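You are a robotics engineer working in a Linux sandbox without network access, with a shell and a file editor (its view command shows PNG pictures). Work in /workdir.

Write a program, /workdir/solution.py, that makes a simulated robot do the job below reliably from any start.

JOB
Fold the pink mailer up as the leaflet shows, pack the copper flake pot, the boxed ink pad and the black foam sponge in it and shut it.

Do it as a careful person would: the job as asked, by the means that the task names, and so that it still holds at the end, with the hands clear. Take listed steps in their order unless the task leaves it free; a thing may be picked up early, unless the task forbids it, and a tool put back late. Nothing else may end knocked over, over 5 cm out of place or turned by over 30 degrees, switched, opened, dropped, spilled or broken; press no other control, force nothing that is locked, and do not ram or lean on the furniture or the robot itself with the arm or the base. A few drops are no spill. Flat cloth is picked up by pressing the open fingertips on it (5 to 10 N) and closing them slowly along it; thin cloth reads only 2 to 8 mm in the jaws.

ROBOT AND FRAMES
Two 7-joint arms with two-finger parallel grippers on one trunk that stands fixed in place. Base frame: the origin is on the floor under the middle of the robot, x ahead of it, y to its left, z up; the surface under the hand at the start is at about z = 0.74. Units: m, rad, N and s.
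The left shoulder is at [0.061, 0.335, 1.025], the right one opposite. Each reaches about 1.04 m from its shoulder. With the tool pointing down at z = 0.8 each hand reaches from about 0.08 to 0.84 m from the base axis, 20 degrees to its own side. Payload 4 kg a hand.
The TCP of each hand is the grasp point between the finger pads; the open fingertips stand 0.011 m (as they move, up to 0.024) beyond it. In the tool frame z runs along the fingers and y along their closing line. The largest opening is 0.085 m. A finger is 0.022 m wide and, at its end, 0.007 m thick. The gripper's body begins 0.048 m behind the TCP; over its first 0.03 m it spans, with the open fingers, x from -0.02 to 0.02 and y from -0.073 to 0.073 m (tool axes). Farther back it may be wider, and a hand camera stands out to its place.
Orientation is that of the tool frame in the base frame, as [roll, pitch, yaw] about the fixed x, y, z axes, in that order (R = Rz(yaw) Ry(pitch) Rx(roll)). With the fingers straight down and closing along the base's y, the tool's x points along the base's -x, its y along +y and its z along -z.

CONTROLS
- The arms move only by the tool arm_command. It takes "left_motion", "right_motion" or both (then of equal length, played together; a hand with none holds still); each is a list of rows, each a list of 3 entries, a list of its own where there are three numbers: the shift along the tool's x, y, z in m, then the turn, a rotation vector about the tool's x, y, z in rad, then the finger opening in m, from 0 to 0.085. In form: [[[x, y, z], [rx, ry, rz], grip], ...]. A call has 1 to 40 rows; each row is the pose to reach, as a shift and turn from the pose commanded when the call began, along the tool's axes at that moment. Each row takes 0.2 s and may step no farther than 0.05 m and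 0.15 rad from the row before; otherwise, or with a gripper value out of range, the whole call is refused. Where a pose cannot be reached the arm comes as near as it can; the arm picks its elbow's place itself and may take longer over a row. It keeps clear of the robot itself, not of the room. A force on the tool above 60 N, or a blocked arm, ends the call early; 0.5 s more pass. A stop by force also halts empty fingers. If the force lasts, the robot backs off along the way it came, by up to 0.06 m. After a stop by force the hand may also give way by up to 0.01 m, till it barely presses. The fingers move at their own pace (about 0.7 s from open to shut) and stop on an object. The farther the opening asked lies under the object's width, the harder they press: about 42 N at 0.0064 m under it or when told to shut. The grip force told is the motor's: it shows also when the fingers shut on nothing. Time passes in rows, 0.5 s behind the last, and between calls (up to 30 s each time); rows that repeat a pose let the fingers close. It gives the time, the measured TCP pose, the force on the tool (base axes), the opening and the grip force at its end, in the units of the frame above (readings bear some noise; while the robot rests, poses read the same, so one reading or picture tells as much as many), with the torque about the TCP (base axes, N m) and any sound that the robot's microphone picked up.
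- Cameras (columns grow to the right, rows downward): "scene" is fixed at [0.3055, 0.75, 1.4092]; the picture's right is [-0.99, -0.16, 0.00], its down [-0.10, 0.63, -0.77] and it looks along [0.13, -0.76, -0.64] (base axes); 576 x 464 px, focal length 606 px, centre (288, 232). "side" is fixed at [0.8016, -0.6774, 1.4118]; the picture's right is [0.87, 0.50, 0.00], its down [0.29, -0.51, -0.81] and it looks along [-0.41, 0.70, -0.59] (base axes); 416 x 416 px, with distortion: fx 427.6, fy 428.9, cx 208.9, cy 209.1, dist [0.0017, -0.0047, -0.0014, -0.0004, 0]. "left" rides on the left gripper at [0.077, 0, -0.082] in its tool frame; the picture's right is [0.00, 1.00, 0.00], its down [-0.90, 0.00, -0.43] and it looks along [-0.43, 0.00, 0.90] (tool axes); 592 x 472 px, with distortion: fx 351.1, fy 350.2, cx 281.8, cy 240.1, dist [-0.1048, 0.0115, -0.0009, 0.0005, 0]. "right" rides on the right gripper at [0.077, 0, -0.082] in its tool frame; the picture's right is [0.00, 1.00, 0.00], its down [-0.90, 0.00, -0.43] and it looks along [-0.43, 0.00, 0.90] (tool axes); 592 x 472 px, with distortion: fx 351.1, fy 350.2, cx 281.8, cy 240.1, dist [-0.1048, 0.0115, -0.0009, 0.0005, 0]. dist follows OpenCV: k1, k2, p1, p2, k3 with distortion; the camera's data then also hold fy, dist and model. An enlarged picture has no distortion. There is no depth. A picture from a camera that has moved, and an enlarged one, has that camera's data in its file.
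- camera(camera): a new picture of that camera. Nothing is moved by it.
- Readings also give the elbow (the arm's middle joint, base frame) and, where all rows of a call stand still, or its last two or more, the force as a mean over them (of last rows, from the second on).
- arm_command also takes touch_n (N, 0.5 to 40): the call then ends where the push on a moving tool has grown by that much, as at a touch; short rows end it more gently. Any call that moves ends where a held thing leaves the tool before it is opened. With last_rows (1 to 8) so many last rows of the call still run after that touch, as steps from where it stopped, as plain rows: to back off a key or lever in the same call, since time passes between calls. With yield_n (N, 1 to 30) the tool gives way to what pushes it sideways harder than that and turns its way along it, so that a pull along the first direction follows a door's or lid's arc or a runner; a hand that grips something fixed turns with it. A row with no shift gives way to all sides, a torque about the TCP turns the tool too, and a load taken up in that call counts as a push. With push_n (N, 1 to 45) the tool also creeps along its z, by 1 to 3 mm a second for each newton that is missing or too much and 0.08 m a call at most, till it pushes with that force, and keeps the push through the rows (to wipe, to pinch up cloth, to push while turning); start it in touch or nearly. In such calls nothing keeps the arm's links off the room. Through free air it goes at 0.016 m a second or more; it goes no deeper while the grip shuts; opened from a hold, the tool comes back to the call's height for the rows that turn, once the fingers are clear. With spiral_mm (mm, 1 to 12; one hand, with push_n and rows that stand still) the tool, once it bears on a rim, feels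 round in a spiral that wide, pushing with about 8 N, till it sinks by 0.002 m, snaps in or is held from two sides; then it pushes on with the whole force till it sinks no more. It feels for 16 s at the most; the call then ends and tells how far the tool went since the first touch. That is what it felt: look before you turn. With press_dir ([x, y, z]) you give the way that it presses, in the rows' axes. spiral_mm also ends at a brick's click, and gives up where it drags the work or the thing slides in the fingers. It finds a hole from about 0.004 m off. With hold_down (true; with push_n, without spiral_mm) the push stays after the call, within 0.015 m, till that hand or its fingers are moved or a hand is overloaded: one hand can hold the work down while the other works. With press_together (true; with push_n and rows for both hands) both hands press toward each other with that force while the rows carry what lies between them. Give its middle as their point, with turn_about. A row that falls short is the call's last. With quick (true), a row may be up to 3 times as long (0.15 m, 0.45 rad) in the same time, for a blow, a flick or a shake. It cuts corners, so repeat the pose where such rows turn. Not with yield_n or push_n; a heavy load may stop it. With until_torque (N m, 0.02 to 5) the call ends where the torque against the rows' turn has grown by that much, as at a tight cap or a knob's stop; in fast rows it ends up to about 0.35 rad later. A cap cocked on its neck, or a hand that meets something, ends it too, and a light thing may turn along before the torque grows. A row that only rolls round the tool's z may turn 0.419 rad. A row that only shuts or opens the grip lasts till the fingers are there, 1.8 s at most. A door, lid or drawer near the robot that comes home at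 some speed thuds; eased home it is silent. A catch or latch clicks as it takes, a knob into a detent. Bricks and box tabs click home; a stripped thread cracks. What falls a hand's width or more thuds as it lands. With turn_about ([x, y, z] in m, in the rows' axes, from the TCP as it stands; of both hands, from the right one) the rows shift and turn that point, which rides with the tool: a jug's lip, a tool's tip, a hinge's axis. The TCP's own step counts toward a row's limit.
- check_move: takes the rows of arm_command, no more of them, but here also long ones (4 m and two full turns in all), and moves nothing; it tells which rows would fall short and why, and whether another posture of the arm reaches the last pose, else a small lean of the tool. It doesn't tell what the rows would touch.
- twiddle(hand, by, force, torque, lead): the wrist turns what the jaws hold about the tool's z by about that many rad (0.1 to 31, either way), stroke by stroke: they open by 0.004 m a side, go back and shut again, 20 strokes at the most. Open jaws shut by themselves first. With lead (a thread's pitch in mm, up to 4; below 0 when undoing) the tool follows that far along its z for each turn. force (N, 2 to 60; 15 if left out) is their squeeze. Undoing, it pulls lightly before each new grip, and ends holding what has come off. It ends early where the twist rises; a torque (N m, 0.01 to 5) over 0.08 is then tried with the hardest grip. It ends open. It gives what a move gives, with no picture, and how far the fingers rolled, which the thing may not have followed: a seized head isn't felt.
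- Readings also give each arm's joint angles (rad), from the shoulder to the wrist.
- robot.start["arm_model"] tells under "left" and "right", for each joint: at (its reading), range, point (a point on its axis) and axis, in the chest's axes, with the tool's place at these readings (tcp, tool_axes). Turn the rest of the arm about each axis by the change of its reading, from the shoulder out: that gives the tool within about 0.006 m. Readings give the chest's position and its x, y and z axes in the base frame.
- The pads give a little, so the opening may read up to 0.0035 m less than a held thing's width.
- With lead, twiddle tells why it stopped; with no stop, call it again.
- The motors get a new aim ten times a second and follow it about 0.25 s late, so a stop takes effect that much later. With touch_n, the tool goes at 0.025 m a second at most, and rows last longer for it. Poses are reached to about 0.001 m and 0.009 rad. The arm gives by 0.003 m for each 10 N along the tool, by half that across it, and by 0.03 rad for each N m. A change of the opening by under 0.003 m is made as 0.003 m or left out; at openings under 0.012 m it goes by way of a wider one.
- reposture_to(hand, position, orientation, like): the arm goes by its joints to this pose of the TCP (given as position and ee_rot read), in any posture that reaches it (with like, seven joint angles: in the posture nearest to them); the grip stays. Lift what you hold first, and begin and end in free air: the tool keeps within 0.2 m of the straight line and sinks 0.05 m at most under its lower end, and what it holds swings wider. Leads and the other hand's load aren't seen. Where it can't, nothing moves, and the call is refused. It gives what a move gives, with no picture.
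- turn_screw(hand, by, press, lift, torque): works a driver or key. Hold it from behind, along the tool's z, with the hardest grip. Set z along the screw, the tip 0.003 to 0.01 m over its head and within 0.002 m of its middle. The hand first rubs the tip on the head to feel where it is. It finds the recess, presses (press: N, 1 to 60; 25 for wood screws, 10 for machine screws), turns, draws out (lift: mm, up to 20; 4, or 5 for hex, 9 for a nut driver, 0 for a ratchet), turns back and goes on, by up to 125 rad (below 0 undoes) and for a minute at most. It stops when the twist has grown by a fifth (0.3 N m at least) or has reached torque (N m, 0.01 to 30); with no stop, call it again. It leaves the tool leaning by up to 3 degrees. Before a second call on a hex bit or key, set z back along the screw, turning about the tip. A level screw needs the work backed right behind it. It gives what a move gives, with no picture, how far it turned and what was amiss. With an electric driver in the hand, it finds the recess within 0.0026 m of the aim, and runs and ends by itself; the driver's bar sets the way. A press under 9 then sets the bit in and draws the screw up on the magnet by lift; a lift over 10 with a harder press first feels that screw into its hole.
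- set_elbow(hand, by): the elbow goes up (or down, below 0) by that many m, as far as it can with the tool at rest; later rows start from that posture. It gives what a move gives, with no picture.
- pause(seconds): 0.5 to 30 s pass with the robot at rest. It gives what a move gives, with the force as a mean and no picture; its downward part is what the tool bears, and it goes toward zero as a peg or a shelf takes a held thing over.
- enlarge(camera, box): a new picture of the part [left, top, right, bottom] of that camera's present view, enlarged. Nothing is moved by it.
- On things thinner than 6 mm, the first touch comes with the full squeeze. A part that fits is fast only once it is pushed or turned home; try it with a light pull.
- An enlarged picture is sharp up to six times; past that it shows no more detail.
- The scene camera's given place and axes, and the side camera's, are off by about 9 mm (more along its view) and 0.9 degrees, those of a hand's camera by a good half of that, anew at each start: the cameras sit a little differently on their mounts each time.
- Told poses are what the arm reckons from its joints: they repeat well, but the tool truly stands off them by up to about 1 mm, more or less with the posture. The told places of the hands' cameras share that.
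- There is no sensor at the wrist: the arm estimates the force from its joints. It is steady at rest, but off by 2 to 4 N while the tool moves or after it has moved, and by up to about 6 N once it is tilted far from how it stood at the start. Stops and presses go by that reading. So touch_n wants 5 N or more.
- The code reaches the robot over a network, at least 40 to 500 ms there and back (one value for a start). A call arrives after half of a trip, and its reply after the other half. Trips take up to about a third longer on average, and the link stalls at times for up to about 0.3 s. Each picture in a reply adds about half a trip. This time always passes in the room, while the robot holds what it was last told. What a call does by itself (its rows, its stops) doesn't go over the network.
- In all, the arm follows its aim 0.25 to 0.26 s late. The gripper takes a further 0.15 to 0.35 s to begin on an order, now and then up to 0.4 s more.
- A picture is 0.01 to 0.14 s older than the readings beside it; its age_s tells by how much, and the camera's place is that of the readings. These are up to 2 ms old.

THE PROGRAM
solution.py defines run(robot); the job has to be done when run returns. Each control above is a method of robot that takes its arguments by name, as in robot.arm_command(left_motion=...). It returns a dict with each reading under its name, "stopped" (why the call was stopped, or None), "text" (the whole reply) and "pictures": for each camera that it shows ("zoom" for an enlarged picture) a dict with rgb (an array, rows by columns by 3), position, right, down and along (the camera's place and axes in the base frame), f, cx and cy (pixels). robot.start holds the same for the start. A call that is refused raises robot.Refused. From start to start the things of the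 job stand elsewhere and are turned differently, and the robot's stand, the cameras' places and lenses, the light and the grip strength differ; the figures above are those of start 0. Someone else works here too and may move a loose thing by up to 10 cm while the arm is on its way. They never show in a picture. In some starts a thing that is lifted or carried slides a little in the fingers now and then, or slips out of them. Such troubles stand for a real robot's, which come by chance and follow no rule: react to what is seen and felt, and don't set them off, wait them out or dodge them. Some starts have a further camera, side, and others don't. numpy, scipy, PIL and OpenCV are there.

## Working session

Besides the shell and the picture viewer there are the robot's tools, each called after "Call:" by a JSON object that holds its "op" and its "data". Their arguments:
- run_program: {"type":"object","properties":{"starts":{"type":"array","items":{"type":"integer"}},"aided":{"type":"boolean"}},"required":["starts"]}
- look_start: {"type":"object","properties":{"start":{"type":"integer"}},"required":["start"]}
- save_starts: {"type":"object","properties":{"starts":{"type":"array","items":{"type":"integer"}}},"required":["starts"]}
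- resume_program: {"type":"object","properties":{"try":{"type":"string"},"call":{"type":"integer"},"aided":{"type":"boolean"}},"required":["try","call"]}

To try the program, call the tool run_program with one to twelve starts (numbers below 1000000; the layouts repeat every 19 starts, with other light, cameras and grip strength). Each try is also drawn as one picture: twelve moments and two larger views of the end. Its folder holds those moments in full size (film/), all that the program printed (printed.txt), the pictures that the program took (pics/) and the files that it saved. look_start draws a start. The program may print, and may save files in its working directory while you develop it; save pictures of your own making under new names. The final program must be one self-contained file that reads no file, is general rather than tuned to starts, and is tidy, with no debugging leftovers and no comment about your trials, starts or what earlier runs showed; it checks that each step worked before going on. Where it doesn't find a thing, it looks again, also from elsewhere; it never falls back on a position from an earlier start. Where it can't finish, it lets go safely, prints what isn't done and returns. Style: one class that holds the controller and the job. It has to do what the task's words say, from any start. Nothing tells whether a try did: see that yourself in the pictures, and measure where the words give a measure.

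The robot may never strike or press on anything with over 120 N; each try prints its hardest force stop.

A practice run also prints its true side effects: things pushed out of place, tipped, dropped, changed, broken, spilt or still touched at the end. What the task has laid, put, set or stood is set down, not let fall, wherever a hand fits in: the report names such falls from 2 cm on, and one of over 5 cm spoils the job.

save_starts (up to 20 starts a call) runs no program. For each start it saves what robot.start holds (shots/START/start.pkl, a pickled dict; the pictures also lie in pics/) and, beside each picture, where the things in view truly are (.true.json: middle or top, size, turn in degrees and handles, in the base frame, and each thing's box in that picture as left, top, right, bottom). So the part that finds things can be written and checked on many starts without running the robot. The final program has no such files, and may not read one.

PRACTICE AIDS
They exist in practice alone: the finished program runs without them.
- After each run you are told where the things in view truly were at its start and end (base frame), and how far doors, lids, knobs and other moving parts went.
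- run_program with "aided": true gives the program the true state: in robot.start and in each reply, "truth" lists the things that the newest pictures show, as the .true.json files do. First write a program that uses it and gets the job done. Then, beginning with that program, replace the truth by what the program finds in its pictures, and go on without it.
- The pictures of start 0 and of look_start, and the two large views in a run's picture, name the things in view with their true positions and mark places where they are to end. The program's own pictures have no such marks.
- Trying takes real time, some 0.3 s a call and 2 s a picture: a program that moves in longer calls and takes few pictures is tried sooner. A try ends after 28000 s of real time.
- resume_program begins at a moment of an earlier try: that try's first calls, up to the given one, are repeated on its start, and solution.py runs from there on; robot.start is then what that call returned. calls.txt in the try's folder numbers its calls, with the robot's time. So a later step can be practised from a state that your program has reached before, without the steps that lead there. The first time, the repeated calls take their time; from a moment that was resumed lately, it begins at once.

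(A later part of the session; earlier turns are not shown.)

```bash
cd /workdir && wc -l dev/head.py dev/vis.py dev/body.py dev/st.py dev/dbg.py dev/mk.py && cat dev/mk.py
```

```text
   93 dev/head.py
  202 dev/vis.py
  333 dev/body.py
  518 dev/st.py
   97 dev/dbg.py
    9 dev/mk.py
 1252 total
"""mk.py [last=N] [from=RUN:STEP] [watch=a,b] [peek=a,b] [x=file]"""
import sys,pickle,py_compile,numpy as np
np.set_printoptions(legacy='1.25')
o=dict(a.split('=') for a in sys.argv[1:]); R=lambda n:open('/workdir/dev/%s.py'%n).read()
st=None; first=0
if 'from' in o:
    r,first,*k=o['from'].split(':'); first=int(first); st=pickle.load(open('/workdir/runs/%s/states.pkl'%r,'rb'))[int(k[0]) if k else first]; print('resume',r,'call',st['n'])
cfg='STATE=%r\nFIRST=%d;LAST=%s;WATCH=%r;PEEK=%r\n'%(st,first,o.get('last',99),o.get('watch','').split(','),o.get('peek','').split(','))
open('/workdir/solution.py','w').write(R('head')+R('vis')+R('body')+R('st')+R('dbg')+cfg+(R(o['x']) if 'x' in o else '')); py_compile.compile('/workdir/solution.py',doraise=True)
```

```bash
cd /workdir && cat dev/head.py dev/vis.py
```

```text
import re
from contextlib import suppress
from functools import partial
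from itertools import product

import cv2
import numpy as np
from scipy.optimize import least_squares
from scipy.spatial.transform import Rotation

A = np.array
DOWN = np.diag([-1.0, 1.0, -1.0])
LEFT, RIGHT = 1, -1
HAND = {LEFT: "left", RIGHT: "right"}
OPEN = 0.085
CARD = 0.003
TABLE = 0.74
BENCH = A([0.49, 0.0, TABLE])  # where both arms reach every fold
POT, INK_PAD, SPONGE = "copper flake pot", "boxed ink pad", "black foam sponge"
# kind -> its place in the mailer, its length and width, the lean that keeps the hand off the open lid
GOODS = {POT: ((0.027, 0.024), 0.037, 0.037, 15),
         SPONGE: ((0.024, -0.031), 0.05, 0.024, 15),
         INK_PAD: ((-0.024, 0.012), 0.035, 0.035, 0)}
FLOOR = (110, 170)  # the mailer's floor, in millimetres


def rot(axis, degrees):
    return Rotation.from_euler(axis, degrees, degrees=True).as_matrix()


def blank_panels():
    """The mailer's panels: name -> (parent, hinge point, hinge axis, outline).

    Coordinates are those of the flat blank: u runs from the middle of the base
    toward the lid, v to the left. A positive turn about the axis folds inward.
    """
    def oblong(u0, u1, v0, v1):
        return [(u0, v0), (u1, v0), (u1, v1), (u0, v1)]

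    tuck = [(229.5, 77.5), (270, 77.5), (282, 71), (286.5, 59)]
    panels = {
        "base": (None, (0, 0), (0, 1), oblong(-56.5, 56.5, -93.5, 93.5)),
        "front": ("base", (-56.5, 0), (0, 1), oblong(-120, -56.5, -90, 90)),
        "back": ("base", (56.5, 0), (0, -1), oblong(56.5, 120, -90, 90)),
        "lid": ("back", (120, 0), (0, -1), oblong(120, 229.5, -82, 82)),
        "tuck": ("lid", (229.5, 0), (0, -1), tuck + [(u, -v) for u, v in tuck[::-1]]),
    }
    ear = [(117.5, 90), (115.5, 119), (102, 142.5), (63, 142.5), (60, 139), (60, 90)]
    wing = [(123, 82), (126, 94), (132, 105), (141, 117), (152, 127), (168, 136.5),
            (204, 136.5), (223, 82)]
    for s in HAND:
        for name, parent, hinge, outline in (
                ("front ear", "front", 90, [(-u, v) for u, v in ear]),
                ("back ear", "back", 90, ear),
                ("outer", "base", 93.5, oblong(-58, 58, 93.5, 156.5)),
                ("top", ("outer", s), 156.5, oblong(-54, 54, 156.5, 163.5)),
                ("inner", ("top", s), 163.5, [(-54, 163.5), (54, 163.5), (51.5, 224), (-51.5, 224)]),
                ("wing", "lid", 82, wing)):
            panels[name, s] = (parent, (0, s * hinge), (s, 0), [(u, s * v) for u, v in outline])
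    return {name: (parent, A([*point, 1.5]) / 1000, A([*axis, 0.0]), A(outline) / 1000)
            for name, (parent, point, axis, outline) in panels.items()}


PANELS = blank_panels()


def panel_frame(name, folds):
    """Turn and shift that carry a panel from the flat blank to its folded place."""
    parent, point, axis, _ = PANELS[name]
    if parent is None:
        return np.eye(3), np.zeros(3)
    turn, shift = panel_frame(parent, folds)
    own = cv2.Rodrigues(axis * np.radians(folds.get(name, 0.0)))[0]
    return turn @ own, shift + turn @ (point - own @ point)


def tool(s, yaw, out=0.0, back=0.0):
    """Fingers down, spun by yaw, the hand leaning to side s and toward the lid."""
    return rot("x", -s * out) @ rot("y", back) @ rot("z", s * yaw) @ DOWN


def finger_length(grip):
    """How far the fingertips stand beyond the TCP."""
    return float(np.interp(grip, [0, 0.02, 0.04, 0.055, 0.07, 0.085],
                           [0.024, 0.024, 0.0224, 0.0199, 0.016, 0.0108]))


def finger_reach(turn, grip, way):
    """How far the fingertips' foremost corner stands out from their middle along way."""
    x, y, z = turn.T @ way
    return 0.011 * abs(x) + max((grip / 2 + 0.004) * abs(y), (grip / 2 + 0.0067) * abs(y) - 0.001 * z)


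SLABS = {name: A([[u, v, z] for z in (0, CARD) for u, v in panel[3]]) for name, panel in PANELS.items()}
SLAB_STARTS = np.cumsum([0] + [len(slab) for slab in SLABS.values()])


def mailer_corners(x, y, heading, folds):
    """The corners of all panels in the base frame, panel after panel."""
    frames = {name: panel_frame(name, folds) for name in SLABS}
    corners = np.vstack([slab @ frames[name][0].T + frames[name][1] for name, slab in SLABS.items()])
    return corners @ rot("z", heading).T + [x, y, TABLE]


def read_picture(picture):
    """A hand camera's picture, undistorted, as brightness and pinkness measured against the table's."""
    lens = A([[picture["f"], 0, picture["cx"]], [0, picture.get("fy", picture["f"]), picture["cy"]], [0, 0, 1]])
    rgb = cv2.undistort(picture["rgb"].astype(np.float32), lens, A(picture.get("dist", np.zeros(5)), float))
    red, green, blue = np.log(cv2.GaussianBlur(rgb, (0, 0), 0.8) + 8).transpose(2, 0, 1)
    row, column = np.indices(red.shape)
    clear = (row - lens[1, 2]) / lens[1, 1] - 0.1 < 0.7 * np.maximum(np.abs(column - lens[0, 2]) / lens[0, 0] - 0.16, 0)
    light = (red + green + blue) / 3
    table = clear & (np.abs(red - green) < 0.2) & (light >= np.percentile(light[clear], 90) - 0.6)
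    if not table.any():
        table = clear
    redness, yellowness, light = (layer - np.median(layer[table]) for layer in (red - green, green - blue, light))
    pink = np.minimum(redness, redness - yellowness)
    votes = (np.where(pink > 0.17, 1, -1) * (clear & (light > -1.2))).astype(np.float32)[::2, ::2].copy()
    return {"pink": pink, "votes": votes, "tint": np.hypot(redness, yellowness), "light": light,
            "clear": clear.astype(np.float32), "lens": lens, "place": A(picture["position"], float),
            "axes": np.c_[picture["right"], picture["down"], picture["along"]]}


def remounted(view, mount):
    """The view with its camera shifted and turned on its mount."""
    return dict(view, place=view["place"] + view["axes"] @ mount[:3], axes=view["axes"] @ cv2.Rodrigues(mount[3:])[0])


def project(view, points):
    rays = (points - view["place"]) @ view["axes"]
    return rays[..., :2] / np.maximum(rays[..., 2:], 1e-3) * np.diag(view["lens"])[:2] + view["lens"][:2, 2]


def sample(view, layer, pixels):
    return cv2.remap(view[layer], pixels.astype(np.float32), None, cv2.INTER_LINEAR)


def plan(view, layer, corner, shape, cell, height=0.0):
    """A layer of the view laid out on a level plane; rows run along x from corner, columns along y."""
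    grid = np.moveaxis(np.indices(shape), 0, -1) * cell + corner
    return sample(view, layer, project(view, np.dstack([grid, np.full(shape, TABLE + height)])))


def outline_points(pixels):
    """Points on the outline of the projected mailer: the two corners each lies between, how far along, its normal."""
    hulls = [first + cv2.convexHull(pixels[first:end].astype(np.float32), returnPoints=False).ravel()
             for first, end in zip(SLAB_STARTS, SLAB_STARTS[1:])]
    start, end = np.concatenate(hulls), np.concatenate([np.roll(hull, -1) for hull in hulls])
    span = pixels[end] - pixels[start]
    length = np.linalg.norm(span, axis=1) + 1e-9
    normal = span[:, ::-1] * [1, -1] / length[:, None]
    counts = np.minimum(length / 6, 60).astype(int)
    edge = np.repeat(np.arange(len(start)), counts)
    share = np.concatenate([(np.arange(count) + 0.5) / max(count, 1) for count in counts])
    points = pixels[start[edge]] + share[:, None] * span[edge]
    free = np.ones(len(edge), bool)
    for gap in (0.3, 5):
        outside = (points + gap * normal[edge]) @ normal.T - (pixels[start] * normal).sum(1)
        free &= np.maximum.reduceat(outside, np.cumsum([0] + [len(hull) for hull in hulls[:-1]]), axis=1).min(1) > 0
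    return start[edge[free]], end[edge[free]], share[free, None], normal[edge[free]]


def match_outline(view, corners, reach):
    """Pair the mailer's expected outline with the nearest pink edges, up to reach pixels away.

    Gives a function that tells how far a changed view and corners miss those edges, and how many points should have been seen.
    """
    start, end, share, normal = outline_points(project(view, corners))
    points = project(view, corners[start] + share * (corners[end] - corners[start]))
    offsets = np.arange(-reach - 3, reach + 4)
    rays = points[:, None] + offsets[:, None] * normal[:, None]
    pink, light, clear = (sample(view, layer, rays) for layer in ("pink", "light", "clear"))
    pink, usable = np.clip(pink, 0, 0.45), (clear > 0.99) & (light > -1.0)
    inner, outer = (pink[:, :-6] + pink[:, 1:-5] + pink[:, 2:-4]) / 3, (pink[:, 4:-2] + pink[:, 5:-1] + pink[:, 6:]) / 3
    step, usable = inner - outer, usable[:, 6:] & (clear[:, :-6] > 0.99)
    merit = np.where(usable & (step > 0.14) & (outer < 0.16), step - 0.1 * np.abs(offsets[3:-3]) / reach, -1)
    row, best = np.arange(len(points)), merit[:, 1:-1].argmax(1) + 1
    before, peak, after = (step[row, best + k] for k in (-1, 0, 1))
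    shift = best - reach + np.clip((after - before) / (2 * np.maximum(2 * peak - before - after, 1e-3)), -1, 1)
    found = merit[row, best] > 0

    def misses(view, moved):
        pixels = project(view, moved[start] + share * (moved[end] - moved[start]))
        return (((pixels - points) * normal).sum(1) - shift)[found]

    return misses, np.count_nonzero(usable[:, reach] | found)


def fit_outline(scene, values, spreads, reaches):
    """Adjust values until the outlines that scene(values) gives, as views and corners, lie on the pink edges.

    Gives the values and the share of the outline that was met.
    """
    guess = A(values, float)
    offsets = np.zeros(len(guess))
    for reach in reaches:
        matches = [match_outline(view, corners, reach) for view, corners in scene(guess + offsets * spreads)]
        scale = max(0.7, reach / 5)

        def errors(offsets):
            seen = scene(guess + offsets * spreads)
            miss = np.concatenate([match[0](view, corners) for match, (view, corners) in zip(matches, seen)])
            return np.r_[0.4 * np.sign(miss) * np.sqrt(np.log1p((miss / scale) ** 2)), offsets]

        offsets = least_squares(errors, offsets, max_nfev=4).x
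    values = guess + offsets * spreads
    met = sum(np.count_nonzero(np.abs(match[0](*seen)) < 2.5) for match, seen in zip(matches, scene(values)))
    return values, met / max(sum(match[1] for match in matches), 60)


def search_mailer(views, near, folds, headings):
    """The place and heading in which the mailer, so folded, covers most pink and least else."""
    cell, half, corner, shape = 0.006, 70, A([0.1, -0.5]), (130, 167)
    maps = [(np.where(plan(view, "pink", *frame) > 0.17, 1, -1) * plan(view, "clear", *frame)).astype(np.float32)
            for view in views for frame in [(corner - half * cell, np.add(shape, 2 * half), cell)]]
    best = (-np.inf,)
    for heading in headings:
        corners, scores = mailer_corners(*near, heading, folds), 0
        for view, seen in zip(views, maps):
            rays = corners - view["place"]
            shadow = view["place"][:2] + rays[:, :2] * (TABLE - view["place"][2]) / np.minimum(rays[:, 2:], -0.05)
            cells = np.round((shadow - near) / cell + half).astype(np.int32)[:, ::-1]
            template = np.zeros((2 * half + 1,) * 2, np.float32)
            for first, end in zip(SLAB_STARTS, SLAB_STARTS[1:]):
                cv2.fillConvexPoly(template, cv2.convexHull(cells[first:end].copy()), 1.0)
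            scores = scores + cv2.matchTemplate(seen, template, cv2.TM_CCORR)
        best = max(best, (scores.max(), *(corner + cell * A(np.unravel_index(scores.argmax(), shape))), heading))
    return best[1:]


def coverage(views, place, folds):
    """How much more pink than else the mailer, so placed and folded, covers in the views, in square centimetres."""
    corners, total = mailer_corners(*place, folds), 0.0
    for view in views:
        pixels, mask = np.round(project(view, corners) * 8).astype(np.int32), np.zeros_like(view["votes"])
        for first, end in zip(SLAB_STARTS, SLAB_STARTS[1:]):
            cv2.fillConvexPoly(mask, cv2.convexHull(pixels[first:end]), 1.0, shift=4)
        total += np.vdot(mask, view["votes"]) * (200 * np.linalg.norm(view["place"] - corners[0]) / view["lens"][0, 0]) ** 2
    return total


def better_folds(views, place, folds):
    """The folds with every crease changed that, at quite another angle, covers clearly more of the pink."""
    choices = [{name: angle} for name in ("lid", "tuck", ("wing", LEFT), ("wing", RIGHT)) for angle in range(0, 101, 10)]
    sides = [(90, 89, 91)] + [(outer, *curl) for outer in range(0, 76, 15) for curl in ((0, 0), (40, 70))]
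    choices += [{("outer", s): outer, ("top", s): top, ("inner", s): inner} for s in HAND for outer, top, inner in sides]
    for _ in range(3):
        changes = [(coverage(views, place, {**folds, **change}), change) for change in choices]
        covered, change = max(changes, key=lambda pair: pair[0])
        if covered < coverage(views, place, folds) + 10:
            break
        folds = {**folds, **change}
    return folds


def find_things(view):
    """The small things that stand free in a view: kind, middle, direction of the longer side, size."""
    cell = 0.002 * (view["place"][2] - TABLE)
    corner, shape = view["place"][:2] - 450 * cell, (900, 900)
    light, pink, tint, clear = (plan(view, layer, corner, shape, cell, 0.015) for layer in ("light", "pink", "tint", "clear"))
    card = cv2.dilate(cv2.morphologyEx((pink > 0.14).astype(np.uint8), cv2.MORPH_OPEN, np.ones((15, 15))), np.ones((9, 9))) > 0
    ground = card | ((tint < 0.2) & (light > -0.8))
    shade = np.clip(np.exp(cv2.GaussianBlur(light, (0, 0), 0.8)) * 150, 0, 255).astype(np.uint8)
    marks = ((cv2.Canny(shade, 22, 45, L2gradient=True) > 0) | (light < -1.1)) & ~card & (cv2.erode(clear, np.ones((9, 9))) > 0.99)
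    marks = cv2.morphologyEx(marks.astype(np.uint8), cv2.MORPH_CLOSE, np.ones((7, 7)))
    things = []
    for contour in cv2.findContours(marks, cv2.RETR_LIST, cv2.CHAIN_APPROX_SIMPLE)[0]:
        hull = cv2.convexHull(contour)
        middle, size, angle = cv2.minAreaRect((hull[:, 0, ::-1] * cell).astype(np.float32))
        width, length = sorted(size)
        if cv2.contourArea(contour, True) > 0 or width < 0.015 or not 0.028 < length < 0.072:
            continue
        body = cv2.fillConvexPoly(np.zeros_like(marks), hull, 1)
        around = cv2.dilate(body, np.ones((21, 21))) > body
        inside = body > 0
        if clear[around].min() < 0.99 or ground[around].mean() < 0.7 or card[inside].mean() > 0.4:
            continue
        dark = np.mean(light[inside] < -0.9)
        if dark < 0.15 and width < 0.021:
            continue
        kind = INK_PAD if dark < 0.15 else SPONGE if length > 1.45 * width else POT
        things.append({"kind": kind, "middle": corner + middle, "angle": angle + 90 * (size[1] > size[0]),
                       "width": width, "length": length})
    return things


def free_table(views, place):
    """Whether some view shows bare table all round a place."""
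    for view in views:
        light, tint, clear = (plan(view, layer, place - 0.06, (30, 30), 0.004) for layer in ("light", "tint", "clear"))
        if clear.min() > 0.99 and tint.max() < 0.18 and light.min() > -0.7 and np.ptp(light) < 0.35:
            return True
    return False
```

```bash
cd /workdir && cat dev/body.py
```

```text
class Job:
    def __init__(self, robot):
        self.robot = robot
        self.reply = robot.start
        self.aim = {s: (*self.measured(s), float(np.clip(self.opening(s), 0, OPEN))) for s in HAND}
        self.mounts = {s: np.zeros(6) for s in HAND}
        self.origin, self.heading = BENCH, 0.0
        self.folds = {name: 0.0 for name in PANELS if name != "base"}
        self.overview = []
        self.goods = {}  # those on the table, as last seen
        self.picked = None  # the hand that carries one, and the pose it was taken in
        self.packed = set()
        self.floor = np.zeros(FLOOR, np.float32)  # where the mailer's floor is taken
        self.clicks = 0
        self.troubles = (RuntimeError, robot.Refused)

    # ---- arms

    def measured(self, s):
        angles = self.reply[HAND[s] + "_ee_rot"]
        return A(self.reply[HAND[s] + "_position"]), Rotation.from_euler("xyz", angles).as_matrix()

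    def opening(self, s):
        return self.reply[HAND[s] + "_opening"]

    def force(self, s):
        return A(self.reply[HAND[s] + "_wrist_force"])

    @staticmethod
    def swing_and_spin(s, turn):
        """Split an orientation into its lean and a spin within the wrist's range."""
        axis = np.cross([0, 0, -1.0], turn[:, 2])
        size = np.linalg.norm(axis)
        swing = axis * (np.arctan2(size, -turn[2, 2]) / size if size > 1e-9 else 0)
        flat = cv2.Rodrigues(swing)[0].T @ turn @ DOWN
        spin = np.degrees(np.arctan2(flat[1, 0], flat[0, 0]))
        return swing, s * ((s * spin + 45) % 360 - 45)

    def rows(self, s, stops, step, pace):
        """Poses from the present aim through the stops, at most step and pace apart."""
        poses, last = [], self.aim[s]
        for stop in stops:
            (swing0, spin0), (swing1, spin1) = (self.swing_and_spin(s, p[1]) for p in (last, stop))
            angle = np.linalg.norm(swing1 - swing0) + np.radians(abs(spin1 - spin0))
            count = int(max(np.linalg.norm(stop[0] - last[0]) / step, angle / pace)) + 1
            for k in np.arange(1, count + 1) / count:
                turn = cv2.Rodrigues(swing0 + k * (swing1 - swing0))[0] @ rot("z", spin0 + k * (spin1 - spin0)) @ DOWN
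                poses.append((last[0] + k * (stop[0] - last[0]), turn, stop[2]))
            last = stop
        return poses

    def motions(self, paths):
        """Each hand's poses as the rows of a command."""
        def row(aim, place, turn, grip):
            return [(aim[1].T @ (place - aim[0])).tolist(), Rotation.from_matrix(aim[1].T @ turn).as_rotvec().tolist(), float(grip)]

        return {HAND[s] + "_motion": [row(self.aim[s], *pose) for pose in path] for s, path in paths.items()}

    def reaches(self, stops):
        """Whether the hands could go through their stops, one hand after the other."""
        paths = {s: self.rows(s, own, 0.25, 0.7) for s, own in stops.items()}
        length, waited = sum(map(len, paths.values())), 0
        for s, path in paths.items():
            paths[s] = ([self.aim[s]] * waited + path + path[-1:] * length)[:length]
            waited += len(path)
        try:
            return "short" not in self.robot.check_move(**self.motions(paths))["text"]
        except self.robot.Refused:
            return False

    def move(self, stops, step=0.04, pace=0.12, carrying=False, **options):
        """Lead each hand through its stops. Tells whether it got there without the touch asked for.

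        Card that slides off the fingers reads as a lost load, which ends a move only when carrying.
        """
        hitches = 0
        while stops:
            paths = {s: self.rows(s, own, step, pace) for s, own in stops.items()}
            length, before = min(40, max(map(len, paths.values()))), dict(self.aim)
            parts = {s: (path + path[-1:] * length)[:length] for s, path in paths.items()}
            self.reply = self.robot.arm_command(**self.motions(parts), **options)
            self.aim.update({s: part[-1] for s, part in parts.items()})
            text = self.reply["text"]
            self.clicks += sum(line.count("click") for line in text.splitlines() if line.startswith("heard"))
            hitch = re.search(r"(?:stopped in|out of reach.*?) row (\d+).*", text)
            if not hitch and not self.reply["stopped"]:
                stops = {s: path[length:] for s, path in paths.items() if path[length:]}
                continue
            row, reason = (int(hitch[1]), hitch[0]) if hitch else (length, str(self.reply["stopped"]))
            for s in HAND if self.reply["stopped"] else paths:
                self.aim[s] = (*self.measured(s), paths[s][min(row, len(paths[s])) - 1][2] if s in paths else before[s][2])
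            slid, short = "held thing" in reason, re.search(r"short by ([\d.]+) m", reason)
            hitches += 1
            if "touch_n" in options and not slid and not short:
                return False
            if slid and carrying:
                self.picked = None
            if hitches > 8 or not (slid and not carrying or short and float(short[1]) < 0.02):
                raise RuntimeError(reason)
            stops = {s: paths[s][min(row, len(paths[s])) - slid:] if s in paths else [before[s]] * slid for s in HAND}
            stops = {s: own for s, own in stops.items() if own}
        return True

    def go(self, s, *stops, **options):
        return self.move({s: stops}, **options)

    def grip(self, s, grip):
        self.go(s, *[(*self.aim[s][:2], grip)] * 4)

    def let_go(self, s, grip=0.04, distance=0.06):
        self.grip(s, grip)
        self.go(s, self.drawn_back(self.aim[s], distance))

    def way_out(self, s):
        """Stops that take a hand straight up, then out to its own side."""
        return [self.raised(self.aim[s], max(0.0, 1.0 - self.aim[s][0][2])), (A([0.42, s * 0.36, 1.02]), tool(s, 90), self.aim[s][2])]

    def park(self, *sides):
        self.move({s: self.way_out(s) for s in sides})

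    def settle_arms(self):
        """Give both arms the posture from which the wrists have most room."""
        for s in HAND:
            place, turn = A([0.42, s * 0.36, 1.02]), tool(s, 90)
            self.reply = self.robot.reposture_to(
                hand=HAND[s], position=place.tolist(), orientation=Rotation.from_matrix(turn).as_euler("xyz").tolist(),
                like=[0.0, 0.25, 0.0, 1.6, 0.0, 1.3, 1.5])
            self.aim[s] = (place, turn, self.aim[s][2])

    def back_off(self):
        """Set down what is carried, let go of the card and clear both hands."""
        if self.picked:
            (s, pose), self.picked = self.picked, None
            with suppress(*self.troubles):
                self.go(s, self.raised(self.aim[s], max(0.0, 0.87 - self.aim[s][0][2])), self.raised(pose, 0.1), step=0.02)
                self.set_down(s, pose, 0.03)
        for s in HAND:
            with suppress(*self.troubles):
                if self.aim[s][0][2] < 0.98:
                    self.let_go(s, float(np.clip(self.opening(s) + 0.012, 0.025, OPEN)), 0.08)
        for s in HAND:
            with suppress(*self.troubles):
                self.park(s)
        self.settle_arms()

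    def bear_down(self, s, newtons):
        """Lower a hand that is in touch until it presses with about that force."""
        for _ in range(4):
            missing = newtons - np.linalg.norm(self.force(s))
            if missing < 3:
                break
            self.go(s, self.raised(self.aim[s], -min(missing / 2800, 0.012)), step=0.006)

    def ease_off(self, s):
        """Take the load off a pressing hand, then lift it and set it upright."""
        pose = (*self.measured(s), self.aim[s][2])
        self.go(s, self.raised(pose, 0.005), self.raised(pose, 0.02), step=0.01)
        self.go(s, self.raised(pose, 0.04), self.upright_over(s, pose, 0.14))

    # ---- poses, given in the mailer's frame

    @property
    def axes(self):
        return rot("z", self.heading)

    def at(self, tip, turn, grip, offset=(0, 0, 0)):
        """The pose that puts the middle of the fingertips (plus offset, in tool axes) at tip."""
        turn = self.axes @ turn
        return self.origin + self.axes @ A(tip, float) - turn @ (A(offset) + [0, 0, finger_length(grip)]), turn, grip

    def against(self, point, way, turn, grip):
        """The pose in which the fingertips, pushing along way, just reach point."""
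        way = A(way, float)
        return self.at(A(point) - way * finger_reach(turn, grip, way), turn, grip)

    def behind(self, panel, uv, folds, turn):
        """The shut fingertips on the outer face of a panel, at its flat coordinates uv."""
        frame, shift = panel_frame(panel, folds)
        return self.against(frame @ [*uv, 0] + shift, frame[:, 2], turn, 0.0)

    def astride(self, s, panel, uv, folds, slant, grip, gap=0.0):
        """The fingertips either side of a wall at uv, come from its free edge and slant degrees from side s."""
        axis = PANELS[panel][2]
        frame, shift = panel_frame(panel, folds)
        z = -np.cos(np.radians(slant)) * np.cross([0, 0, 1.0], axis) - np.sin(np.radians(slant)) * A([0, s, 0])
        y = A([0, 0, -s * axis[1]])
        return *self.at(frame @ (A([*uv, CARD / 2]) - gap * z) + shift, frame @ np.c_[np.cross(y, z), y, z], 0.0)[:2], grip

    def rolled(self, pose, s, degrees, v=0.145):
        """A pose tipped toward side s, round a line on the table that far from the mailer's middle."""
        turn = self.axes @ rot("x", -s * degrees) @ self.axes.T
        pivot = self.origin + self.axes @ [0, s * v, 0]
        return pivot + turn @ (pose[0] - pivot), turn @ pose[1], pose[2]

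    @staticmethod
    def raised(pose, height):
        return pose[0] + [0, 0, height], pose[1], pose[2]

    def upright_over(self, s, pose, height):
        return pose[0] + [0, 0, height], rot("z", self.swing_and_spin(s, pose[1])[1]) @ DOWN, pose[2]

    @staticmethod
    def drawn_back(pose, distance):
        return pose[0] - distance * pose[1][:, 2], pose[1], pose[2]

    # ---- looking

    @staticmethod
    def viewpoint(target, turn, distance):
        """The pose from which the hand's camera sees target that far off, clear of the fingers."""
        return A(target) - turn @ (A([0.077, 0, -0.082]) + distance * A([-0.22, 0, 0.975])), turn, 0.0

    def photograph(self, poses, via=False):
        """Views from these poses of the hands, which may go by way of their parking places."""
        self.move({s: self.way_out(s) * via + [pose, pose] for s, pose in poses.items()})
        views = [dict(read_picture(self.robot.camera(camera=HAND[s])["pictures"][HAND[s]]), side=s) for s in poses]
        return [remounted(view, self.mounts[view["side"]]) for view in views]

    def overlook(self, x, y=0.22, distance=0.5):
        lean = np.interp(x, [0.37, 0.65], [8, -16])
        return self.photograph({s: self.viewpoint([x, s * y, TABLE], tool(s, 0, back=lean), distance) for s in HAND})

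    def measure_blank(self, rows):
        """Find the flat blank, and learn from its outline how the hands' cameras sit on their mounts."""
        self.settle_arms()
        views = [view for x in rows for view in self.overlook(x)]
        x, y, heading = search_mailer(views, BENCH[:2], {}, range(-180, 180, 5))
        middle = A([x, y, TABLE]) + rot("z", heading) @ [0.05, 0, 0]
        self.park(LEFT, RIGHT)
        for s in HAND:
            for yaw in (0, 90, 180):
                views += self.photograph({s: self.viewpoint(middle, tool(s, yaw, out=15, back=-8), 0.36)})
            self.park(s)

        def scene(values):
            corners = mailer_corners(*values[:3], {})
            return [(remounted(view, values[3:9] if view["side"] == LEFT else values[9:]), corners) for view in views]

        spreads = A([0.02, 0.02, 5] + ([0.005] * 3 + [0.01] * 3) * 2)
        values, met = fit_outline(scene, [x, y, heading] + [0] * 12, spreads, (24, 14, 8, 5, 4))
        self.note("survey", met, values)  #D
        if met < 0.8:
            raise RuntimeError("its outline does not fit")
        self.origin, self.heading = A([*values[:2], TABLE]), (values[2] + 180) % 360 - 180
        self.mounts = {LEFT: values[3:9], RIGHT: values[9:]}
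        self.overview = [view for view, _ in scene(values)[:4]]

    def survey(self):
        for rows in ((0.37, 0.57), (0.43, 0.63), (0.32, 0.5)):
            try:
                return self.measure_blank(rows)
            except self.troubles as trouble:
                print(f"While looking for the flat blank: {trouble}")
        raise RuntimeError("the flat blank was not found")

    def fit_mailer(self, views, place, folds):
        """The share of the outline met, and the place and folds that meet it best, starting from those given."""
        def scene(values):
            corners = mailer_corners(*values[:3], dict(zip(folds, values[3:])))
            return [(view, corners) for view in views]

        spreads = A([0.015, 0.015, 5] + [2 if abs(angle) < 4 else 6 for angle in folds.values()])
        values, met = fit_outline(scene, [*place, *folds.values()], spreads, (24, 14, 8, 5, 4))
        return met, values

    def locate(self, expected=(), sides=tuple(HAND)):
        """Measure the mailer's place and folds; expected names those that should have changed."""
        guesses = [{**self.folds, **{name: self.folds[name] + share * (fold - self.folds[name]) for name, fold in dict(expected).items()}}
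                   for share in ((1, 0, 0.5) if expected else (1,))]
        for lean, distance in ((38, 0.42), (24, 0.5), (50, 0.45)):
            corners = mailer_corners(*self.origin[:2], self.heading, guesses[0])
            middle = (corners.min(0) + corners.max(0)) / 2
            middle[2], back = TABLE + 0.03, np.interp(middle[0], [0.53, 0.7], [0, -20])
            views = self.photograph({s: self.viewpoint(middle, tool(s, 90, lean, back), distance) for s in sides}, via=True)
            fits = []
            for folds in guesses:
                if not fits or fits[0][0] < 0.95:
                    fits.append(self.fit_mailer(views, (*self.origin[:2], self.heading), folds))
            if max(fit[0] for fit in fits) < 0.75:
                headings = self.heading + np.arange(-60, 61, 6)
                fits += [self.fit_mailer(views, search_mailer(views, self.origin[:2], folds, headings), folds) for folds in guesses[:2]]
            met, values = max(fits, key=lambda fit: fit[0] + 0.04 * (fit is fits[0]))
            folds = dict(zip(self.folds, values[3:]))
            others = better_folds(views, values[:3], folds) if len(views) > 1 else folds
            if others != folds:
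                met, values = max((met, values), self.fit_mailer(views, values[:3], others), key=lambda fit: fit[0])
            self.note("locate", met, values, views)  #D
            if met > 0.65:
                self.origin, self.heading = A([*values[:2], TABLE]), (values[2] + 180) % 360 - 180
                self.folds = dict(zip(self.folds, values[3:]))
                self.park(*sides)
                return
        raise RuntimeError("the mailer was not recognised")

    def look_closer(self, place, kind=None):
        """The thing nearest to a place, seen from just above it, or None."""
        for distance in (0.24, 0.4, 0.24, 0.24):
            s = LEFT if place[1] > 0 else RIGHT
            if self.aim[-s][0][2] < 1.0 or s * self.aim[-s][0][1] > -0.3:
                self.park(-s)
            view, = self.photograph({s: self.viewpoint([*place, TABLE + 0.015], tool(s, 90, out=5), distance)})
            things = [thing for thing in find_things(view) if kind in (None, thing["kind"])]
            thing = min(things, key=lambda thing: np.linalg.norm(thing["middle"] - place), default=None)
            self.note("thing", thing, view)  #D
            if thing is None or np.linalg.norm(thing["middle"] - place) > 0.14:
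                if distance > 0.3:
                    break
            elif distance < 0.3 and np.linalg.norm(thing["middle"] - place) < 0.025:
                self.goods[thing["kind"]] = thing
                return thing
            else:
                place = thing["middle"]
        return None

    def find_goods(self, kinds, views=()):
        """Search the table, in the views given and then in new ones, until these goods are found."""
        for row in (None, (0.37,), (0.57,), (0.3, 0.3, 0.38), (0.5, 0.3, 0.38), (0.65, 0.3, 0.38), (0.4, 0.5, 0.38), (0.6, 0.5, 0.38)):
            if row:
                self.park(LEFT, RIGHT)
                views = self.overlook(*row)
            tried = []
            for thing in sorted((thing for view in views for thing in find_things(view)), key=lambda thing: thing["middle"][0]):
                place = thing["middle"]
                known = tried + [good["middle"] for good in self.goods.values()]
                inside = all(np.abs((place - self.origin[:2]) @ self.axes[:2, :2]) < [0.06, 0.095])
                near = np.hypot(place[0], abs(place[1]) - 0.2) < 0.75
                if near and not inside and all(np.linalg.norm(place - other) > 0.035 for other in known):
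                    tried.append(place)
                    self.look_closer(place)
                if set(kinds) <= set(self.goods):
                    return
        raise RuntimeError("not found: " + ", ".join(set(kinds) - set(self.goods)))
```

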